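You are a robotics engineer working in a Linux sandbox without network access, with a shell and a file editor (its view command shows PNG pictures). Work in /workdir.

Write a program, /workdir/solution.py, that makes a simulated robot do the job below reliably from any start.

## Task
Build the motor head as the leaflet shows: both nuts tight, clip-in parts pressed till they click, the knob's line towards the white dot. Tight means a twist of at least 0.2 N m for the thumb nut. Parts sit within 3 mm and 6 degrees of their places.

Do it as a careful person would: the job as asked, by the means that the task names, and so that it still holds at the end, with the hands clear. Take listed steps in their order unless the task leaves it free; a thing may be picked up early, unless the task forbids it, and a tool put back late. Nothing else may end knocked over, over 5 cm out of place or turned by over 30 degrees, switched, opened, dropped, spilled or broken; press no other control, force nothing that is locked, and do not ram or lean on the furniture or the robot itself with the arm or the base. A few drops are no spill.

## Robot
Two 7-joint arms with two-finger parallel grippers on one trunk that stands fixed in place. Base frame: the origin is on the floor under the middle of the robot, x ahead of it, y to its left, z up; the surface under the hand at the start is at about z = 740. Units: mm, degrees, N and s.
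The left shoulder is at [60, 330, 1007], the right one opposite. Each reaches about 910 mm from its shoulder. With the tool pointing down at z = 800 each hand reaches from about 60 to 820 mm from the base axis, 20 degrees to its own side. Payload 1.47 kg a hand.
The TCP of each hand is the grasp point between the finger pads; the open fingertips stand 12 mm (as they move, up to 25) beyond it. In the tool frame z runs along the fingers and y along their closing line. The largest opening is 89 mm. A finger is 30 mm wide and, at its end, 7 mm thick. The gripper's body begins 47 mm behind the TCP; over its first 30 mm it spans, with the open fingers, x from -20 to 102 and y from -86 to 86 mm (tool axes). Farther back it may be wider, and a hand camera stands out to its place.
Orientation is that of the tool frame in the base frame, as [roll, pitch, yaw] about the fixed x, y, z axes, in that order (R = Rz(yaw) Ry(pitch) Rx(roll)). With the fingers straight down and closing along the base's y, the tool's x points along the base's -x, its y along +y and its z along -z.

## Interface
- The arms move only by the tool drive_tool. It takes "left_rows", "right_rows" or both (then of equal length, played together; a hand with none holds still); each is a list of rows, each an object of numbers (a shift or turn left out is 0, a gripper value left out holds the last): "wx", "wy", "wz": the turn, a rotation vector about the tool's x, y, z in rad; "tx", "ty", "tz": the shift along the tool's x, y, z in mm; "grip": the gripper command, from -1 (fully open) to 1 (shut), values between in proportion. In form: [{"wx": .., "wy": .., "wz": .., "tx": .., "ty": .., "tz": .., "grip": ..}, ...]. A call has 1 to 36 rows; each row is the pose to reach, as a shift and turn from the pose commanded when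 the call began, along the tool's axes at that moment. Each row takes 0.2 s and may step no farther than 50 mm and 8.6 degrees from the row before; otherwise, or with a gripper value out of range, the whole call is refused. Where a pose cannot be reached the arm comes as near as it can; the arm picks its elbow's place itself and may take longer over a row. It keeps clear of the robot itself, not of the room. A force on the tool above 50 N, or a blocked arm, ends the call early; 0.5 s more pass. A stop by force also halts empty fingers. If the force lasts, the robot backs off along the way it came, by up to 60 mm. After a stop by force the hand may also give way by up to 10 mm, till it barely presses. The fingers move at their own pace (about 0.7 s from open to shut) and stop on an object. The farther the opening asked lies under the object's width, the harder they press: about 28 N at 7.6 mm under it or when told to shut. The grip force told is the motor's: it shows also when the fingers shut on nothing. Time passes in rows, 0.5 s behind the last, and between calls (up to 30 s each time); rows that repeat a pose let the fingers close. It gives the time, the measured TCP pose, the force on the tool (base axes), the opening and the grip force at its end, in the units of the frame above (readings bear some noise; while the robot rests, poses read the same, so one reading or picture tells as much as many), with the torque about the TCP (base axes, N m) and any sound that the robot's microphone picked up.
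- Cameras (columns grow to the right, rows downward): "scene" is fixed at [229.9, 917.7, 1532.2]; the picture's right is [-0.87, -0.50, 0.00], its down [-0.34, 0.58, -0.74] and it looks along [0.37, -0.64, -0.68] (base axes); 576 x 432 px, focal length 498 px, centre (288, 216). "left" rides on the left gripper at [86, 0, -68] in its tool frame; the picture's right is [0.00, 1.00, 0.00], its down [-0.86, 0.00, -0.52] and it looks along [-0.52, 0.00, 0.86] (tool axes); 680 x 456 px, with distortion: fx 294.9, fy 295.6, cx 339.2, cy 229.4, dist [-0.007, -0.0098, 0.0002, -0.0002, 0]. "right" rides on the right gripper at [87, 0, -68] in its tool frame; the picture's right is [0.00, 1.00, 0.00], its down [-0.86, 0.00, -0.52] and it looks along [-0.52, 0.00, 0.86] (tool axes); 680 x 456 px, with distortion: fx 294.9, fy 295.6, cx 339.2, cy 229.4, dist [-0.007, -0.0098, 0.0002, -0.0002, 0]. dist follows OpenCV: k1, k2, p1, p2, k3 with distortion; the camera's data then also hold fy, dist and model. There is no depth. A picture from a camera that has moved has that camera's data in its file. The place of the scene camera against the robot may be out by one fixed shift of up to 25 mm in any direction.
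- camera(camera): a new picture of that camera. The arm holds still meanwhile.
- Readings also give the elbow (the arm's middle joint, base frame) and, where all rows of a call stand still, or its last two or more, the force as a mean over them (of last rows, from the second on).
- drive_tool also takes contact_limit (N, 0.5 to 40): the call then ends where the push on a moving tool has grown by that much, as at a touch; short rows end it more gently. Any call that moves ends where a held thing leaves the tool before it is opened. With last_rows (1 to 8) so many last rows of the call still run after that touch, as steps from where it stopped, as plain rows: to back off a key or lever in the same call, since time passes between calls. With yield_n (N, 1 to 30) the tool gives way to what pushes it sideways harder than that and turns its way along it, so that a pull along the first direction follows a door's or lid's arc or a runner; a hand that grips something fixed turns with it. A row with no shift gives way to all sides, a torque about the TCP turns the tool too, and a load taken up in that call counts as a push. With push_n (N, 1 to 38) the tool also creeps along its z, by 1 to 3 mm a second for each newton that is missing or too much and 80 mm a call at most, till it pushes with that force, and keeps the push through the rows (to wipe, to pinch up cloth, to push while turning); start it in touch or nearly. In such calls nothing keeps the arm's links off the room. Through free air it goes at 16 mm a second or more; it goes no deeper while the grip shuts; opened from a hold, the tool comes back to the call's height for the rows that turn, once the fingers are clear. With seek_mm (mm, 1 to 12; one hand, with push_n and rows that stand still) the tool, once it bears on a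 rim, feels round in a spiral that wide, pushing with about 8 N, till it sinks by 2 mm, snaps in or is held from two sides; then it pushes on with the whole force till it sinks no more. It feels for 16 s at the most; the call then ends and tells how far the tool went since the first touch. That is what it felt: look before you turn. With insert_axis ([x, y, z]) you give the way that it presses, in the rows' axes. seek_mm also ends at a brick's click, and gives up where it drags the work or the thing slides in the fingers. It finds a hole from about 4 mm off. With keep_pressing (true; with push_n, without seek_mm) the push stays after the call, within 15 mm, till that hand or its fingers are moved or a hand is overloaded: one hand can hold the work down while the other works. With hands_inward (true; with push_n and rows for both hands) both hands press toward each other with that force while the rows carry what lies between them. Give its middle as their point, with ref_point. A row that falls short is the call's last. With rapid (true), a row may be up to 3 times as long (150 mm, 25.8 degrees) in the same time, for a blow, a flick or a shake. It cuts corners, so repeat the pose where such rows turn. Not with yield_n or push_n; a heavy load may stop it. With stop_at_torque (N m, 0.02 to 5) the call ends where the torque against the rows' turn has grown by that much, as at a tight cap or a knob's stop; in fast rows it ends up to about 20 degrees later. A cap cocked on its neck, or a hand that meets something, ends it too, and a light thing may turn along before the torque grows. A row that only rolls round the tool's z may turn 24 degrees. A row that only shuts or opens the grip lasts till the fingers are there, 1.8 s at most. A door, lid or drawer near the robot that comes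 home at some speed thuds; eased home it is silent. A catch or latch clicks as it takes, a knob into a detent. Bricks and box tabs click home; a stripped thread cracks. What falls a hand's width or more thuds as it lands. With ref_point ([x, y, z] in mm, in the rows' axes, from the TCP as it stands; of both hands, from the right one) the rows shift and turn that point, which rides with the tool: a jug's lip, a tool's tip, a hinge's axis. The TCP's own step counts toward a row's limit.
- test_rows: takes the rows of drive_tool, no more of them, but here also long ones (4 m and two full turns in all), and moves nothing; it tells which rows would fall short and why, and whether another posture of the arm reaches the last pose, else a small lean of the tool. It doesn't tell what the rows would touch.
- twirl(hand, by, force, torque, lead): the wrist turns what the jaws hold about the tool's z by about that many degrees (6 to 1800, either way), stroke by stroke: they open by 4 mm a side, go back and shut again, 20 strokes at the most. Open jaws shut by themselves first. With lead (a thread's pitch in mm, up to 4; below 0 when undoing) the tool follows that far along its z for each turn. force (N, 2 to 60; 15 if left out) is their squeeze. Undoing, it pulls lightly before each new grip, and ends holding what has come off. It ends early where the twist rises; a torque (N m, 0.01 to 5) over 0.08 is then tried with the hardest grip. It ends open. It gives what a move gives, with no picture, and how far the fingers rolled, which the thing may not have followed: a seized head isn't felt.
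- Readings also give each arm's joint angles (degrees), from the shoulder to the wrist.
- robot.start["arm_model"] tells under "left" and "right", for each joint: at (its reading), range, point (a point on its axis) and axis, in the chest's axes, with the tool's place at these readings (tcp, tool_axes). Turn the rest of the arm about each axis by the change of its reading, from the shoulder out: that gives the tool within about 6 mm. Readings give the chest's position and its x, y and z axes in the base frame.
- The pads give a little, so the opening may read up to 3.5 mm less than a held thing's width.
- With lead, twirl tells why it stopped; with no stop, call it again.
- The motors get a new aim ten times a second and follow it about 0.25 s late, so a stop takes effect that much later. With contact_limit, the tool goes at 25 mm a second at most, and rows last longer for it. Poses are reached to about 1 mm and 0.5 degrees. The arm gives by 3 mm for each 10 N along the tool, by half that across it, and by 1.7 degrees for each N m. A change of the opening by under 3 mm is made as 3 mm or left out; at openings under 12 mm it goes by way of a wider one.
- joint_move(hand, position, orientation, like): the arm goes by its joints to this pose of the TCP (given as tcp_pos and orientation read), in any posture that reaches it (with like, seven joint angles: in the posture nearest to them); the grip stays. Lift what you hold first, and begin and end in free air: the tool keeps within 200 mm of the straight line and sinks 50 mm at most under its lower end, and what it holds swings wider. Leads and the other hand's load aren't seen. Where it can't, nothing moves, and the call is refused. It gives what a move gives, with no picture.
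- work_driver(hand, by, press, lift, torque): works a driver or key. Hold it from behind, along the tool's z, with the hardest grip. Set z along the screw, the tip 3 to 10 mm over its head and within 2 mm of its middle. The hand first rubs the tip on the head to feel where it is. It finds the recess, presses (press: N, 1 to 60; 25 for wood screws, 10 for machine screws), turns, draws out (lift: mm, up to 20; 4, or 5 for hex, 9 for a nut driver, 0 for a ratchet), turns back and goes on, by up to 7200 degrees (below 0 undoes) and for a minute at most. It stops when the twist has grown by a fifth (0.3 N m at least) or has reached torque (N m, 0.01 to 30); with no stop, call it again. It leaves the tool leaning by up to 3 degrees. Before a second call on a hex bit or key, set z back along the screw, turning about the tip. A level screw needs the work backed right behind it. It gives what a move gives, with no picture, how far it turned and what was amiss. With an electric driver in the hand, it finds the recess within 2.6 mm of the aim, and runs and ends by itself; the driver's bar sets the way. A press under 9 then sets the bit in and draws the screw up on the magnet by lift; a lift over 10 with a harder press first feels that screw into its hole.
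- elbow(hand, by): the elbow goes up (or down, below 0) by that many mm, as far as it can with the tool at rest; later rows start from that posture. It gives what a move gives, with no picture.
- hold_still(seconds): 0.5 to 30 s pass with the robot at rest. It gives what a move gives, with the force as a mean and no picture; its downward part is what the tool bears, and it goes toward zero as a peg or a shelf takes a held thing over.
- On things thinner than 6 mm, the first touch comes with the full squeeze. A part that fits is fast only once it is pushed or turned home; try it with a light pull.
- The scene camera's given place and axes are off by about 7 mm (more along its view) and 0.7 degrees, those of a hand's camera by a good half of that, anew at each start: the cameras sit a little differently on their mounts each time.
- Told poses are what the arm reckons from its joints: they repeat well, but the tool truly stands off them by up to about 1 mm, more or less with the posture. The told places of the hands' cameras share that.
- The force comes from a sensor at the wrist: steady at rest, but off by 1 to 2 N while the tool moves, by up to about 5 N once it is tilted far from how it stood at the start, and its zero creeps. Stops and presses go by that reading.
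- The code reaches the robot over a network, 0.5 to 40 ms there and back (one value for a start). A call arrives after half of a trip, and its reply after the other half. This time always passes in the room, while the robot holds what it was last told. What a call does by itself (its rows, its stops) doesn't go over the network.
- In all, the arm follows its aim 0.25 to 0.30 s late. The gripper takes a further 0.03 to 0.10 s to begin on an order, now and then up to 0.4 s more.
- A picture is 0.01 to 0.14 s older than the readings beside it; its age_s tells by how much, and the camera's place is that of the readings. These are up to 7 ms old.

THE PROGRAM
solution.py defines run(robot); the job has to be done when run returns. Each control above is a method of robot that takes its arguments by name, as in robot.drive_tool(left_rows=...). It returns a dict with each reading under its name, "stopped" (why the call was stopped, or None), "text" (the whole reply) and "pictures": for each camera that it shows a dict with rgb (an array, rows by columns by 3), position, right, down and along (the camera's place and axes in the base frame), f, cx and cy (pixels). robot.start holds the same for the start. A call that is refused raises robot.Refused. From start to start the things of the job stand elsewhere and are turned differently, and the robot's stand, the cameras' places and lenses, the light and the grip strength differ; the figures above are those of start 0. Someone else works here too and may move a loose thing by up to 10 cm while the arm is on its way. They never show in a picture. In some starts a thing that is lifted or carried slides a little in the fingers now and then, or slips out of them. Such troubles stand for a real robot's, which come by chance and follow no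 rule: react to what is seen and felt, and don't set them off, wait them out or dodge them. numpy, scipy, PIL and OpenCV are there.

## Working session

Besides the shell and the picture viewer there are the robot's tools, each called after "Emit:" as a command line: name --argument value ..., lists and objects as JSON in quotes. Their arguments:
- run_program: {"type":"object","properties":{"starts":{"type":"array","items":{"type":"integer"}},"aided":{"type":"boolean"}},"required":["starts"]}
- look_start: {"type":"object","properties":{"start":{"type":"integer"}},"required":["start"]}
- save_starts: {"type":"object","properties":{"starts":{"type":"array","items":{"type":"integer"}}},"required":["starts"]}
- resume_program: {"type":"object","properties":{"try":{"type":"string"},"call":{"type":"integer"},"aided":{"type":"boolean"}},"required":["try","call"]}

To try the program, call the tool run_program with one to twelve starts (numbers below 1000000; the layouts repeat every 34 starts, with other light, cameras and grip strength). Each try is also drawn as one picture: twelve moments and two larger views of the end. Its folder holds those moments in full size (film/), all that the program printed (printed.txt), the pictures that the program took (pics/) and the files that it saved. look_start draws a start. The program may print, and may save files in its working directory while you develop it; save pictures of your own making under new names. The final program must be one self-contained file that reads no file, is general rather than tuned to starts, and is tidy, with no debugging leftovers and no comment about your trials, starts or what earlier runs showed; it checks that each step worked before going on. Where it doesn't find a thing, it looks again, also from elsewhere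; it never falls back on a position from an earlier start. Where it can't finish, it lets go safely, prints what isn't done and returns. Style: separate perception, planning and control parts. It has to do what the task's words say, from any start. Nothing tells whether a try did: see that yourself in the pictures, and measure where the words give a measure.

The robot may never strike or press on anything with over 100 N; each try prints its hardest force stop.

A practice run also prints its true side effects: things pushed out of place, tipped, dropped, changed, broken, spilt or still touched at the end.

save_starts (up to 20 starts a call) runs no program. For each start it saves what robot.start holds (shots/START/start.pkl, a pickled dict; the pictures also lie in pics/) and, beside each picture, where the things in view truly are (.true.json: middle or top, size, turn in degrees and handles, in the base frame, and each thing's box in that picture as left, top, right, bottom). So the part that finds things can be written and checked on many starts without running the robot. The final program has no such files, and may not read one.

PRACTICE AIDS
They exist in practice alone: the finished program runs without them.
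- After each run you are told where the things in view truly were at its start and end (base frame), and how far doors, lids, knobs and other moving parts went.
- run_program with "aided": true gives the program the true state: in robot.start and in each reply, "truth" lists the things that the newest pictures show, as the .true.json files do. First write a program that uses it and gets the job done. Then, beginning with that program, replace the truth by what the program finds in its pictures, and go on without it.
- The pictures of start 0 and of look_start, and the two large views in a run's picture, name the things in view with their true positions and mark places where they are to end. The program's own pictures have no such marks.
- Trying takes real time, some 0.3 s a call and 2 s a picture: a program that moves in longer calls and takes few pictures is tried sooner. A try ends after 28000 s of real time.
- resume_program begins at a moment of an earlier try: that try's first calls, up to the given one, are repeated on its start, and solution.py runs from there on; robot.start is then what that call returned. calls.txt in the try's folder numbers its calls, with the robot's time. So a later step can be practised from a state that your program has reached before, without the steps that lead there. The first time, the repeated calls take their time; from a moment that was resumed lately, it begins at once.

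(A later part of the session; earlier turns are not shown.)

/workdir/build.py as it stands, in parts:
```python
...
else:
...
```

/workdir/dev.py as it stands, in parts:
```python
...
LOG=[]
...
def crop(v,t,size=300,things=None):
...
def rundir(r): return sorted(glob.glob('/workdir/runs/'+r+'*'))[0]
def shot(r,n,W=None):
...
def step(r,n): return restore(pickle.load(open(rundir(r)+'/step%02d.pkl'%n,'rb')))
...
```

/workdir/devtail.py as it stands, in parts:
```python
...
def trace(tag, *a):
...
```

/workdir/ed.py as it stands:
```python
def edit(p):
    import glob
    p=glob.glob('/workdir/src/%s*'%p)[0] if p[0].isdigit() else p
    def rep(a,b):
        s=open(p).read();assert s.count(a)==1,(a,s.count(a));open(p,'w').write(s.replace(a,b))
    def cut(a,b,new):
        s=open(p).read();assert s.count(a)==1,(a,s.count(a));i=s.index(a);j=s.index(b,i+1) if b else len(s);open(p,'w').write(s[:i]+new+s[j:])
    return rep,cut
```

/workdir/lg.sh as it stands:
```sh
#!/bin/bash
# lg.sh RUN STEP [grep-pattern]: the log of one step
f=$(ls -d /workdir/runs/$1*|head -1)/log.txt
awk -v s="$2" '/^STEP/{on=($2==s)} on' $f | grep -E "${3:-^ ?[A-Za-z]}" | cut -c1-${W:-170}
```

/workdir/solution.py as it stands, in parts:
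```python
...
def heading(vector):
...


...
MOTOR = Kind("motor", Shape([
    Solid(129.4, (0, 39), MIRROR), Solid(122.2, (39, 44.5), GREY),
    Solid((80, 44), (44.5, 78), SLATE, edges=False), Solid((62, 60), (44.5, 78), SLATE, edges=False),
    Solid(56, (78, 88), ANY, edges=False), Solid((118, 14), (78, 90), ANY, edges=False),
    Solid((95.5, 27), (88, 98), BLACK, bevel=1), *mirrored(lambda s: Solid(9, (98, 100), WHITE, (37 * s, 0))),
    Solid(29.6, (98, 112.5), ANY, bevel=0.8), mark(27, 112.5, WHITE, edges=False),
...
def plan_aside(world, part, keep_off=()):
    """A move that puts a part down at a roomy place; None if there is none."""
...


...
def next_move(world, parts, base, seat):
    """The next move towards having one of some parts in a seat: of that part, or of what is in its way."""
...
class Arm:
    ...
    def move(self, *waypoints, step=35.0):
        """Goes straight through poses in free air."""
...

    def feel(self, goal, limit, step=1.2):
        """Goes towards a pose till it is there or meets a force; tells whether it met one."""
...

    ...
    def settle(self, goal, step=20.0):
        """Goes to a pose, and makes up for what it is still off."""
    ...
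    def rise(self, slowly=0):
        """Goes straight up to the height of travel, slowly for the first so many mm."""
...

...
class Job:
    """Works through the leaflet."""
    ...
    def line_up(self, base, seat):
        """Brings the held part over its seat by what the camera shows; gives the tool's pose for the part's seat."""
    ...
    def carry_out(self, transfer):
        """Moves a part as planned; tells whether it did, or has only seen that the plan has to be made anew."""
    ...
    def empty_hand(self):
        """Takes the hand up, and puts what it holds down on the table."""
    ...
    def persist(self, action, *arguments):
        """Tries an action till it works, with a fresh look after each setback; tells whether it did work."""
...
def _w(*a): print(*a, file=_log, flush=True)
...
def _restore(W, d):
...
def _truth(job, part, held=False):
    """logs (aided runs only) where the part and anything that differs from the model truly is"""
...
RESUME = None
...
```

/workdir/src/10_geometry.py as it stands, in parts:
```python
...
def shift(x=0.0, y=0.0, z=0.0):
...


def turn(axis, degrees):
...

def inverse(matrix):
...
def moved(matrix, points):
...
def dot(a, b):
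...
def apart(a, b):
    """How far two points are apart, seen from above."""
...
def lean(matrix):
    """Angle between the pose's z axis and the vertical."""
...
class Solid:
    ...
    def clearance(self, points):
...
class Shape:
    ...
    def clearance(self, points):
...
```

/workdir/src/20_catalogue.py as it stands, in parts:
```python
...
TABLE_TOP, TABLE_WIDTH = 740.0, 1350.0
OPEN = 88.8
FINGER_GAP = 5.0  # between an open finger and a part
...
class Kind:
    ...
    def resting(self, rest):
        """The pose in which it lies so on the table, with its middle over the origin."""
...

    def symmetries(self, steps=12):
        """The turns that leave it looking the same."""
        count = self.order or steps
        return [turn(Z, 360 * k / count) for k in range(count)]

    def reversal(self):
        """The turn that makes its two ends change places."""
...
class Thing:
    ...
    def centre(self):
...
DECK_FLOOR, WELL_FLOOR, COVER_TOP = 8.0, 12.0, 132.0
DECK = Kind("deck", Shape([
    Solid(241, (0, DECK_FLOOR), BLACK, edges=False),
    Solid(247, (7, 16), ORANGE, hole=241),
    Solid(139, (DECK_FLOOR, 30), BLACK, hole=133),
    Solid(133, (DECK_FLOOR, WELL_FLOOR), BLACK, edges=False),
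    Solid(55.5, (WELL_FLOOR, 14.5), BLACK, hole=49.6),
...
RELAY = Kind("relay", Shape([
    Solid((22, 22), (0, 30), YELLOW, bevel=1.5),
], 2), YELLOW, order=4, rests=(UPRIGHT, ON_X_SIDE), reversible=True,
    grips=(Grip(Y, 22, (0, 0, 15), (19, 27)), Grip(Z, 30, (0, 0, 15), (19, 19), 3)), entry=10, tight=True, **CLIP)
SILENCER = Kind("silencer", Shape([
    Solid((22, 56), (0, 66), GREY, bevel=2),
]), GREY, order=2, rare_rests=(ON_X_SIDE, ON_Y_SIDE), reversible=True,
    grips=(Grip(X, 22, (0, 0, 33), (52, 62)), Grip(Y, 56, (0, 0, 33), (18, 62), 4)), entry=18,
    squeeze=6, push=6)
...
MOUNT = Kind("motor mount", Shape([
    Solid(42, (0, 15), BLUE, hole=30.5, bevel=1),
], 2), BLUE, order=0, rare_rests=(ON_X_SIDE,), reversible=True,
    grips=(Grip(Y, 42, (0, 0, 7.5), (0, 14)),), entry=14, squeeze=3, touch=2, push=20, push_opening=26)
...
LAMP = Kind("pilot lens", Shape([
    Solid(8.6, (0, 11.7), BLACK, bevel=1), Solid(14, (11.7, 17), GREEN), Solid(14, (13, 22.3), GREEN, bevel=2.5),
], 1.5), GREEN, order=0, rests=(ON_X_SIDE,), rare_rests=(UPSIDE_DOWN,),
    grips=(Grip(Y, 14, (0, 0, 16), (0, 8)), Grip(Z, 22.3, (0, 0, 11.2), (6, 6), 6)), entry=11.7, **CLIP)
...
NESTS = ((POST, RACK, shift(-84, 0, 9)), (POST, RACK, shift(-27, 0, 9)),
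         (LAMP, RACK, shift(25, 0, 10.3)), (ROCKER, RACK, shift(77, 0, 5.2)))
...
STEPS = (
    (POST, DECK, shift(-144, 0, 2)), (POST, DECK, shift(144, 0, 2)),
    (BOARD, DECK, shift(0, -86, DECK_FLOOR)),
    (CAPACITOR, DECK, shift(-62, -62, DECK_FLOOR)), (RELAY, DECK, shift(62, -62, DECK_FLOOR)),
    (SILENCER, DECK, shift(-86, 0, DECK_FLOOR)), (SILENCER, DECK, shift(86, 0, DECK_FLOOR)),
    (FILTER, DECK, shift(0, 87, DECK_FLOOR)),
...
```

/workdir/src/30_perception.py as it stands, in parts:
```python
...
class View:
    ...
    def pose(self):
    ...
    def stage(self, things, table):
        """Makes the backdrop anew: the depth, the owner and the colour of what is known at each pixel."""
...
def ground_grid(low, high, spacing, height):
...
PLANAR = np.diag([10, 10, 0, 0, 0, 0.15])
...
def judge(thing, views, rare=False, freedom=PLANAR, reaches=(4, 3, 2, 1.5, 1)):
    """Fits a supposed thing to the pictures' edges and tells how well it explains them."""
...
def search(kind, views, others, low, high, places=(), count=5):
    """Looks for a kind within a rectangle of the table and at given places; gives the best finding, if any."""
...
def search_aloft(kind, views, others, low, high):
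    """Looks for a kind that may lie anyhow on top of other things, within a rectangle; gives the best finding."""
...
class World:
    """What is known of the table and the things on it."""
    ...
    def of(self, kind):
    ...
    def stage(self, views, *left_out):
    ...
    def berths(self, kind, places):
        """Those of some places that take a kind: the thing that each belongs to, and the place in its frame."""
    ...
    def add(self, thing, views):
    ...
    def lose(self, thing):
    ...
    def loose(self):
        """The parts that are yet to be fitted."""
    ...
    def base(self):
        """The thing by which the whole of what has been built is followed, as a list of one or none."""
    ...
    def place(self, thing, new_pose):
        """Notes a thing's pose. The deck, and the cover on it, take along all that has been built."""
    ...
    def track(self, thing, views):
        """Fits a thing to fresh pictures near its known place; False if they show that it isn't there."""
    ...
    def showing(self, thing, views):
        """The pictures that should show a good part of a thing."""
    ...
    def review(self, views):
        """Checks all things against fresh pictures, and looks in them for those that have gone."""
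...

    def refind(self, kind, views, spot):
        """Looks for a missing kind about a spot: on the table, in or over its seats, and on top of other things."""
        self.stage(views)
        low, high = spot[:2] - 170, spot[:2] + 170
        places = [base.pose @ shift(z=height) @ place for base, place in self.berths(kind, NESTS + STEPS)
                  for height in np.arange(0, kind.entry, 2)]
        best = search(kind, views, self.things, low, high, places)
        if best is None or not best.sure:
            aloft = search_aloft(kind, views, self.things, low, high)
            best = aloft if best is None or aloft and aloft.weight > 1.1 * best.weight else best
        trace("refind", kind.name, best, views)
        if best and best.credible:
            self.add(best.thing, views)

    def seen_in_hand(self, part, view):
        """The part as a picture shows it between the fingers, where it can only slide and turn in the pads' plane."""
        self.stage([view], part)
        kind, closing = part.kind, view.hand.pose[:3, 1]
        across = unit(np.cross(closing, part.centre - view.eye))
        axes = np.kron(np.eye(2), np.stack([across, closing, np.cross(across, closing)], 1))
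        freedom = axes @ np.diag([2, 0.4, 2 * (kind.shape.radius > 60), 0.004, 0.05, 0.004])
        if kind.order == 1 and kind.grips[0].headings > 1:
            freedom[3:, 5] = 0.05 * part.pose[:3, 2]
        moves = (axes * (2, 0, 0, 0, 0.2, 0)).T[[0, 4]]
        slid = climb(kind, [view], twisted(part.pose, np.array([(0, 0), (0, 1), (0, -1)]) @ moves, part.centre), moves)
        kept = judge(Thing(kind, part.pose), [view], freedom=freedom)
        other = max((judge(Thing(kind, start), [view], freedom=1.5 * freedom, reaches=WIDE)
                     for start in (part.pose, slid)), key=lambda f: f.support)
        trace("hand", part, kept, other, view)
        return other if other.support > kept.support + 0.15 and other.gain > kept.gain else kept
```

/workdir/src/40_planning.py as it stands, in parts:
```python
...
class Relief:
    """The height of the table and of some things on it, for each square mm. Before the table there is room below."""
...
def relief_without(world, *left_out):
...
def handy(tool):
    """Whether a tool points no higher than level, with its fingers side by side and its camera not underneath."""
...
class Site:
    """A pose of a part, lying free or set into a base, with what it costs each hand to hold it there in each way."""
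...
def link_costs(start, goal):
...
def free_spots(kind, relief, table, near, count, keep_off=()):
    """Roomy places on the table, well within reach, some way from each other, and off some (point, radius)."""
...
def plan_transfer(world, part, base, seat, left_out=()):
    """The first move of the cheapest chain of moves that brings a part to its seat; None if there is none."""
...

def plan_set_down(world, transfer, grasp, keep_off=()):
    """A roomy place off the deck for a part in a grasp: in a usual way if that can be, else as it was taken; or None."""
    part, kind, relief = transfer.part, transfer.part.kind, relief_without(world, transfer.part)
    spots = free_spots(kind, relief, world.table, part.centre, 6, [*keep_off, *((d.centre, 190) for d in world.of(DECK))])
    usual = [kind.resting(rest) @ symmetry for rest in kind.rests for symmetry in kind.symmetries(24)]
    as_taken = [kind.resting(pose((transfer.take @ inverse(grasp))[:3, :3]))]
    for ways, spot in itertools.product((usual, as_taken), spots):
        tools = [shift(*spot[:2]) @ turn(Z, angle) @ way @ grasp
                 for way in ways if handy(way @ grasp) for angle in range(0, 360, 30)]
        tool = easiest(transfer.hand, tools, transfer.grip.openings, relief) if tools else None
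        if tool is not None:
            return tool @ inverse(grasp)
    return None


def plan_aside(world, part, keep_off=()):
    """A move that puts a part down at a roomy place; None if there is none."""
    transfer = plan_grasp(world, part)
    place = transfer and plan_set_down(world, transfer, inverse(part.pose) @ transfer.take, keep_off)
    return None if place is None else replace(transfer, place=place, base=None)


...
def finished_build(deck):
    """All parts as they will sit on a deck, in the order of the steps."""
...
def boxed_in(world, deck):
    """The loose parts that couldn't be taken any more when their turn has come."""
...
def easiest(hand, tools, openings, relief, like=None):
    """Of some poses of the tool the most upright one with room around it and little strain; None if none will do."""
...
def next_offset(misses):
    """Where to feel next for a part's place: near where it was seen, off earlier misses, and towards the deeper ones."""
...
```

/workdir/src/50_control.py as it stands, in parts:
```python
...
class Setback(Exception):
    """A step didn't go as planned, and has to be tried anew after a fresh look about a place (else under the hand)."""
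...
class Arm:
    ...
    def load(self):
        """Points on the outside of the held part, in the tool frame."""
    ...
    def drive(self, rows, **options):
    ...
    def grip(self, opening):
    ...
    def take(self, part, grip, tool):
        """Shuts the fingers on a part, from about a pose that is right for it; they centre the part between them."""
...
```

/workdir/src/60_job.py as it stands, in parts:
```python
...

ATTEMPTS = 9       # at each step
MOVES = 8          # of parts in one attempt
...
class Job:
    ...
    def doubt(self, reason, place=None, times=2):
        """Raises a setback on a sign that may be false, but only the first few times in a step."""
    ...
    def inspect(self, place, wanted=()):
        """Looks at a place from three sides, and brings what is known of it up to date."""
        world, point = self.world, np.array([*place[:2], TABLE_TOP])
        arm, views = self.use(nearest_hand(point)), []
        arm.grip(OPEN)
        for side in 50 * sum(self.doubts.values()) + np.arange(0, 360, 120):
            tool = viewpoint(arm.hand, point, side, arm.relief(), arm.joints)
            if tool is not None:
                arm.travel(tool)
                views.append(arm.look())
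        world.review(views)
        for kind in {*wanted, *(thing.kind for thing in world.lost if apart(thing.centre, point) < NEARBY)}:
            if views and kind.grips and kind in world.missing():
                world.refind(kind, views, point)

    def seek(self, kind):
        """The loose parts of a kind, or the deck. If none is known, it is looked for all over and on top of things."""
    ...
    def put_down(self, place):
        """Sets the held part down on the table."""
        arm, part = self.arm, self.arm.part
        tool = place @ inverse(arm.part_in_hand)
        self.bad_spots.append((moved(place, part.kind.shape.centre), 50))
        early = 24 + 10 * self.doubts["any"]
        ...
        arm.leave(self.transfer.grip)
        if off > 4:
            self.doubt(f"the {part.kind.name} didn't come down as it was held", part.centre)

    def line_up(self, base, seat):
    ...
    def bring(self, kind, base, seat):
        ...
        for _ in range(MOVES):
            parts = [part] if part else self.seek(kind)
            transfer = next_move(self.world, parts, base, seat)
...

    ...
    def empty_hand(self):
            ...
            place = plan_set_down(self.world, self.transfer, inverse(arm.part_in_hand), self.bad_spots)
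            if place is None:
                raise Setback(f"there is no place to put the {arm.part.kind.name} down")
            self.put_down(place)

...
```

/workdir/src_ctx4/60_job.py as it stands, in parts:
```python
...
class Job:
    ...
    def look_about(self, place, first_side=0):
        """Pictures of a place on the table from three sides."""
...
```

```bash
cd /workdir && cat > /tmp/e.py <<'E'
from ed import edit
rep,cut=edit('30')
cut('    def refind(self','    def seen_in_hand','''    def look_about(self, kind, views, spot, reach, *left_out):
        """The best finding of a kind about a spot: on the table, in or over its seats, or on top of other things."""
        self.stage(views, *left_out)
        others, low, high = self.others(*left_out), spot[:2] - reach, spot[:2] + reach
        places = [base.pose @ shift(z=height) @ place for base, place in self.berths(kind, NESTS + STEPS)
                  for height in np.arange(0, kind.entry, 2) if apart(moved(base.pose, place[:3, 3]), spot) < 1.5 * reach]
        best = search(kind, views, others, low, high, places)
        if best is None or not best.sure or left_out and best.support < 0.8:
            aloft = search_aloft(kind, views, others, low, high)
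            best = aloft if best is None or aloft and aloft.weight > 1.1 * best.weight else best
        trace("refind", kind.name, best, views)
        return best if best and best.credible else None

    def refind(self, kind, views, spot):
        """Looks for a missing kind about a spot."""
        best = self.look_about(kind, views, spot, 170)
        if best:
            self.add(best.thing, views)

    def reconsider(self, part, views):
        """Looks afresh for a part whose pose is in doubt, and takes what is found if that explains the pictures better."""
        kind = part.kind
        best = self.look_about(kind, views, part.centre, kind.shape.radius + 20, part)
        known = judge(Thing(kind, part.pose), views, freedom=0.01 * PLANAR, reaches=(1.5, 1))
        trace("known", known.weight, known.support, best and best.weight)
        if best and best.weight > 1.08 * known.weight:
            alike = [best.thing.pose] + [best.thing.pose @ kind.reversal()] * (kind.reversible or kind.tight)
            part.pose = max(alike, key=lambda other: dot(other[:3, 2], part.pose[:3, 2] if kind.tight else Z))

''')
rep,cut=edit('60')
rep('''        world.review(views)
        for kind in''','''        world.review(views)
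        for part in world.loose():
            if apart(part.centre, point) < 25 and part.kind.shape.radius < 100 and len(world.showing(part, views)) > 1:
                world.reconsider(part, views)
        for kind in''')
rep('''        if off > 4:
            self.doubt(f"the {part.kind.name} didn't come down as it was held", part.centre)
''','''        if off > 4 or self.transfer.grip.patch is None or not part.kind.is_resting(place):
            self.inspect(part.centre)
''')
rep("parts = [part] if part else self.seek(kind)","parts = [part] if part in self.world.things else self.seek(kind)")
rep('''            if place is None:
                raise Setback(f"there is no place to put the {arm.part.kind.name} down")
            self.put_down(place)''','''            self.put_down(self.transfer.take @ arm.part_in_hand if place is None else place)''')
rep("ATTEMPTS = 9       #","ATTEMPTS = 12      #")
rep,cut=edit('20')
rep('''    def symmetries(self''','''    def is_resting(self, place):
        """Whether a pose is one of the usual ways to lie on the table."""
        ways = (rest @ symmetry for rest in self.rests for symmetry in self.symmetries(24))
        return any(dot(way[2, :3], place[2, :3]) > 0.99 for way in ways)

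    def symmetries(self''')
rep,cut=edit('40')
cut('def plan_set_down','def plan_aside','''def plan_set_down(world, transfer, grasp, keep_off=()):
    """A roomy place off the deck for a part in a grasp: in a usual way if that can be, else as it was taken; or None.

    Where the fingertips reach the table first, the part is let go a little above it."""
    part, kind, relief = transfer.part, transfer.part.kind, relief_without(world, transfer.part)
    spots = free_spots(kind, relief, world.table, part.centre, 10, [*keep_off, *((d.centre, 190) for d in world.of(DECK))])
    usual = [kind.resting(rest) @ symmetry for rest in kind.rests for symmetry in kind.symmetries(24)]
    as_taken = [kind.resting(pose((transfer.take @ inverse(grasp))[:3, :3]))]
    for (ways, fall), spot in itertools.product(((usual, 0), (usual, 6), (as_taken, 0), (as_taken, 12)), spots):
        tools = [shift(*spot[:2], fall) @ turn(Z, angle) @ way @ grasp
                 for way in ways if handy(way @ grasp) for angle in range(0, 360, 30)]
        tool = easiest(transfer.hand, tools, transfer.grip.openings, relief) if tools else None
        if tool is not None:
            return shift(z=-fall) @ tool @ inverse(grasp)
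    return None


''')
E
./py /tmp/e.py; ./py build.py; grep -n "SETBACK\|^STEP 5\|^STEP 6\|refind\|TRANSFER" runs/026_start42/log.txt | sed -n '8,40p' | cut -c1-150; grep -h -o '"name": "motor mount"[^}]*' shots/0/pics/*.true.json | head -1; ./py -c "
import json,glob
for f in glob.glob('shots/0/pics/*true.json')[:1]:
    d=json.load(open(f)); d=d['things'] if isinstance(d,dict) else d
    print([x for x in d if 'mount' in x['name']])"
```

```text
366:TRANSFER relay [505. 410. 751.] lean 90 left tilt 60>30 w22 to deck
395:SETBACK the relay slipped out of the fingers call 292
417: refind relay q6.0 s0.78 [544.37  86.61 763.47] lean 94 i066_refind
419:TRANSFER relay [544.37  86.61 763.47] lean 94 right tilt 9>30 w30 to table [ 482.99 -152.5   751.  ]
445:TRANSFER relay [ 470. -160.  751.] lean 90 left tilt 60>30 w22 to deck
519:SETBACK the relay is upside down call 383
540:TRANSFER relay [542.12 114.04 763.  ] lean 180 left tilt 30>60 w22 to table [ 457.01 -172.5   751.  ]
563:TRANSFER relay [ 470. -165.  751.] lean 90 right tilt 30>60 w22 to table [505. 410. 740.]
589:TRANSFER relay [505. 410. 755.] lean 0 left tilt 15>15 w22 to deck
656:STEP 5 silencer call 485 sim 1000 cpu 124
657:TRANSFER silencer [ 544.31 -227.47  773.  ] lean 0 left tilt 15>15 w56 to deck
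672:SETBACK the silencer slipped out of the fingers call 497
693:TRANSFER silencer [ 495.93 -299.97  773.  ] lean 0 left tilt 30>30 w22 to deck
740:STEP 6 silencer call 543 sim 1109 cpu 136
741:TRANSFER silencer [ 521.81 -189.9   761.74] lean 91 right tilt 0>0 w67 PINCH to table [ 491.54 -277.66  761.58]
764:TRANSFER silencer [ 485.   -310.    761.16] lean 91 right tilt 0>0 w67 PINCH to table [ 501.28 -149.49  761.58]
769:SETBACK the silencer isn't where it was call 565
786:TRANSFER silencer [ 489.22 -311.87  761.16] lean 91 right tilt 0>0 w66 PINCH to table [ 438.63 -175.22  761.58]
794:SETBACK the silencer isn't where it was call 578
812:TRANSFER silencer [ 490.93 -311.98  761.16] lean 91 right tilt 0>0 w67 PINCH to table [ 438.56 -175.    761.58]
816:SETBACK the silencer isn't where it was call 589
833:TRANSFER silencer [ 492.53 -311.76  761.16] lean 91 right tilt 0>0 w67 PINCH to table [ 501.38 -149.81  761.58]
837:SETBACK the silencer isn't where it was call 599
854:TRANSFER silencer [ 492.9  -312.12  761.16] lean 91 right tilt 0>0 w67 PINCH to table [ 438.47 -174.74  761.58]
861:SETBACK the silencer isn't where it was call 611
879:TRANSFER silencer [ 492.31 -311.    761.16] lean 91 right tilt 0>0 w67 PINCH to table [ 501.18 -149.19  761.58]
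886:SETBACK the silencer isn't where it was call 624
904:TRANSFER silencer [ 492.29 -311.36  761.16] lean 91 right tilt 0>0 w67 PINCH to table [ 438.77 -175.66  761.58]
908:SETBACK the silencer isn't where it was call 635
925:TRANSFER silencer [ 491.94 -310.88  761.16] lean 91 right tilt 0>0 w66 PINCH to table [ 438.64 -175.25  761.58]
930:SETBACK the silencer isn't where it was call 646
946:TRANSFER silencer [ 492.25 -312.03  761.16] lean 91 right tilt 0>0 w67 PINCH to table [ 501.39 -149.81  761.58]
951:SETBACK the silencer isn't where it was call 657
"name": "motor mount", "centre": [646.0, -264.0, 747.0], "size": [42.0, 42.0, 15.0], "yaw": -117.0, "tilt": 0, "foot_top_z": [740.0, 755.0], "box": [46, 262, 72, 288]
[{'name': 'motor mount', 'centre': [646.0, -264.0, 747.0], 'size': [42.0, 42.0, 15.0], 'yaw': -117.0, 'tilt': 0, 'foot_top_z': [740.0, 755.0], 'box': [365, 125, 379, 129]}]
```

```bash
cd /workdir && cat > /tmp/r1.py <<'E'
from dev import *
import re
ims=[]
for r,call,kind in [('026_start42',565,SILENCER),('026_start42',497,SILENCER),('026_start35',707,MOUNT),('026_start42',383,RELAY)]:
    L=open(rundir(r)+'/log.txt').read().split('call %d\n'%call)[1]
    ns=[int(n) for n in re.findall(r'#(\d+) camera',L)][:3]
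    print([l for l in L.split('\n')[:6] if 'DIFF' in l])
    W,v,d=shot(r,ns[0]);V=[shot(r,n,W)[1] for n in ns]
    if call==497: W=shot(r,int(re.findall(r'#(\d+) camera',L)[3]))[0];V=[shot(r,n,W)[1] for n in ns]
    t=[t for t in W.of(kind) if t in W.loose()];t=min(t,key=lambda t:abs(t.centre[2]-761.4)) if kind is SILENCER else t[0]
    W.track(t,V)
    row=[crop(V[0],t,200)];print(kind.name,t.centre,lean(t.pose),kind.is_resting(t.pose));t0=time.time();LOG.clear()
    W.reconsider(t,V);print('  ->',t.centre,lean(t.pose),t.pose[2,:3],'%.1fs'%(time.time()-t0),[l[1:] for l in LOG if l[0]=='known'])
    W.stage(V);ims.append(np.hstack(row+[crop(v,t,200) for v in V]))
cv2.imwrite('v/a.png',np.vstack(ims))
E
./py /tmp/r1.py
```

```text
[' DIFF silencer [ 491. -311.  751.] in deck [ 487. -113.  -22.] yaw -47.0 tilt 90.0 model off [-6.   1.  10.2]']
silencer [ 489.22 -311.87  761.16] 90.72988208301703 False
  -> [ 490.59 -311.12  751.  ] 90.0 [-1.  0.  0.] 0.3s [(np.float64(47087.908343567535), np.float64(0.4508670520231214), np.float64(60047.63208597912))]
[' DIFF silencer [ 522. -190.  761.] in deck [366. -82. -12.] yaw 109.0 tilt 90.0 model off [ -25.  -110.1   12. ]']
silencer [ 521.82 -189.89  761.74] 90.72988208301702 False
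  -> [ 521.82 -189.89  761.74] 90.72988208301702 [-0.93  0.38 -0.01] 0.4s [(np.float64(71807.93334492874), np.float64(0.9767441860465116), np.float64(71871.22696271997))]
[]
motor mount [668.52  92.2  871.72] 5.122641877509565e-06 True
  -> [667.9   92.22 871.64] 21.758580566360312 [-0.19  0.32  0.93] 1.4s [(np.float64(37827.74540332884), np.float64(0.5033112582781457), np.float64(45470.97763774542))]
[]
relay [542.13 114.03 763.  ] 179.99999680547154 False
  -> [542.13 114.03 763.  ] 179.99999680547154 [-0.  0. -1.] 1.4s [(np.float64(15348.043160582734), np.float64(0.8356807511737089), np.float64(15136.414674792091))]
```

View /workdir/v/a.png

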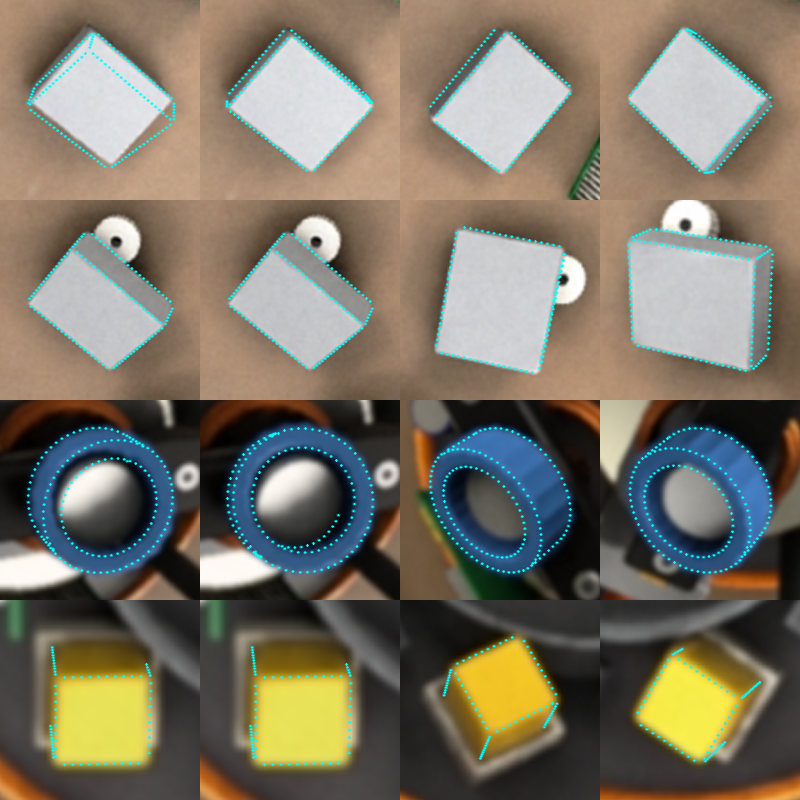

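```bash
cd /workdir && ./py build.py 026_start35 10 && cat >> solution.py <<'E'

def run(robot):
    job = Job(robot); W = job.world
    d = pickle.load(open('/workdir/%s/step%02d.pkl' % RESUME, 'rb')); _restore(W, d); _n['calls'] = d['calls']
    job.arms['left'].call('hold_still', seconds=0.5)
    seat = STEPS[10][2]
    def insert(base, seat):
        arm = job.arm; tool = job.line_up(base, seat); R = turn(Z, heading(tool[:3, 1]) - 90)[:3, :3]
        arm.settle(shift(z=34) @ tool); arm.feel(shift(z=18) @ tool, 3, step=3); out = []
        for k in (2.0, 1.5, 1.0, 0.5, 0, -0.5, -1.0):
            aim = shift(*R @ (k * np.array(WAY))) @ tool
            arm.move(shift(z=17 - arm.tool[2, 3] + tool[2, 3]) @ arm.aim, shift(z=17) @ aim, step=3)
            arm.feel(shift(z=-3) @ aim, TOUCH, step=STEP)
            o = R.T @ (arm.tool[:3, 3] - tool[:3, 3]); out.append('(%.1f %.1f) h%.1f w%.1f' % (*o, arm.width))
            if o[2] < 9.5: break
        _w('RESULT sq', MOUNT.squeeze, 'way', WAY, 'held %.1f tilt %.0f' % (arm.held_width, 180 - lean(tool)), ' | '.join(out))
    job.insert = insert
    global WAY, TOUCH, STEP
    for sq, TOUCH, STEP in ((1, 2, 0.8), (2, 3, 1.2), (0.3, 1.5, 0.6)):
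        MOUNT.squeeze = sq
        for WAY in ((0, 1, 0), (0, -1, 0), (1, 0, 0), (-1, 0, 0)):
            try:
                part = job.seek(MOUNT)[0]
                while not job.carry_out(next_move(W, [part], W.of(MOTOR)[0], seat)): pass
            except Setback as s: _w('RESULT setback', s)
            try:
                job.arm.aim = job.arm.tool
                if job.arm.part: job.empty_hand()
                job.arm.rise(15); _truth(job, W.of(MOUNT)[0] if W.of(MOUNT) else None)
                def off():
                    part = job.seek(MOUNT)[0]
                    while part.centre[2] > 800:
                        if not DONE: job.inspect(part.centre); DONE.append(1); part = job.seek(MOUNT)[0]
                        MOUNT.squeeze = 3
                        try: job.carry_out(plan_aside(W, part))
                        finally: MOUNT.squeeze = sq
                DONE = []
                if not W.of(MOUNT): job.inspect(W.of(MOTOR)[0].centre, [MOUNT])
                job.persist(off)
            except Exception: _w(traceback.format_exc()); return
E
```

```text
runs/026_start35 call 644
```

Emit:
resume_program --try "026_start35" --call 644 --aided true

```text
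start 35: the program ran to its end; ended at 2672 s after 760 calls; force stops 0; side effects: none; picture: runs/027_start35/film.png
truly, at the start (base frame, mm): head deck middle [669.0, 90.0, 818.0], turned 93.0 degrees; motor gasket middle [827.0, -338.0, 745.0], turned 117.0 degrees; built motor middle [750.0, -175.0, 796.0], turned -82.0 degrees; motor mount middle [693.0, -365.0, 747.0], turned -82.0 degrees; exhaust filter middle [621.0, -440.0, 770.0], turned -103.0 degrees; head cover middle [690.0, 433.0, 814.0], turned -82.0 degrees; air filter pad middle [509.0, 305.0, 747.0], turned -100.0 degrees; silencer block middle [492.0, -337.0, 773.0], turned 51.0 degrees; silencer block middle [580.0, -343.0, 773.0], turned 31.0 degrees; cord post middle [437.0, 347.0, 749.0], turned -25.0 degrees; cord post middle [458.0, 243.0, 749.0], turned -156.0 degrees; speed board middle [630.0, -260.0, 748.0], turned 86.0 degrees; round capacitor middle [595.0, -137.0, 751.0], turned 5.0 degrees; square relay middle [530.0, -245.0, 751.0], turned -2.0 degrees; thumb nut middle [495.0, 373.0, 749.0], turned -70.0 degrees; thumb nut middle [551.0, -187.0, 749.0], turned -36.0 degrees
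truly, at the end (base frame, mm): head deck middle [665.0, 91.0, 818.0], turned 94.0 degrees; built motor middle [665.0, 91.0, 814.0], turned -86.0 degrees; motor mount middle [533.0, 640.0, 747.0], turned -130.0 degrees; exhaust filter middle [579.0, 86.0, 778.0], turned -86.0 degrees; head cover middle [690.0, 433.0, 814.0], turned -82.0 degrees; air filter pad middle [509.0, 305.0, 747.0], turned -100.0 degrees; speed board middle [751.0, 97.0, 776.0], turned 94.0 degrees; thumb nut middle [495.0, 373.0, 749.0], turned -70.0 degrees; thumb nut middle [551.0, -187.0, 749.0], turned -36.0 degrees; red rocker middle [492.0, -72.0, 753.0], turned 87.0 degrees; pilot lens middle [528.0, -136.0, 747.0], turned 110.0 degrees; speed knob middle [518.0, 536.0, 749.0], turned 93.0 degrees; air grille middle [485.0, 457.0, 747.0], turned -95.0 degrees; clip-in handle middle [460.0, -191.0, 772.0], turned -83.0 degrees
```

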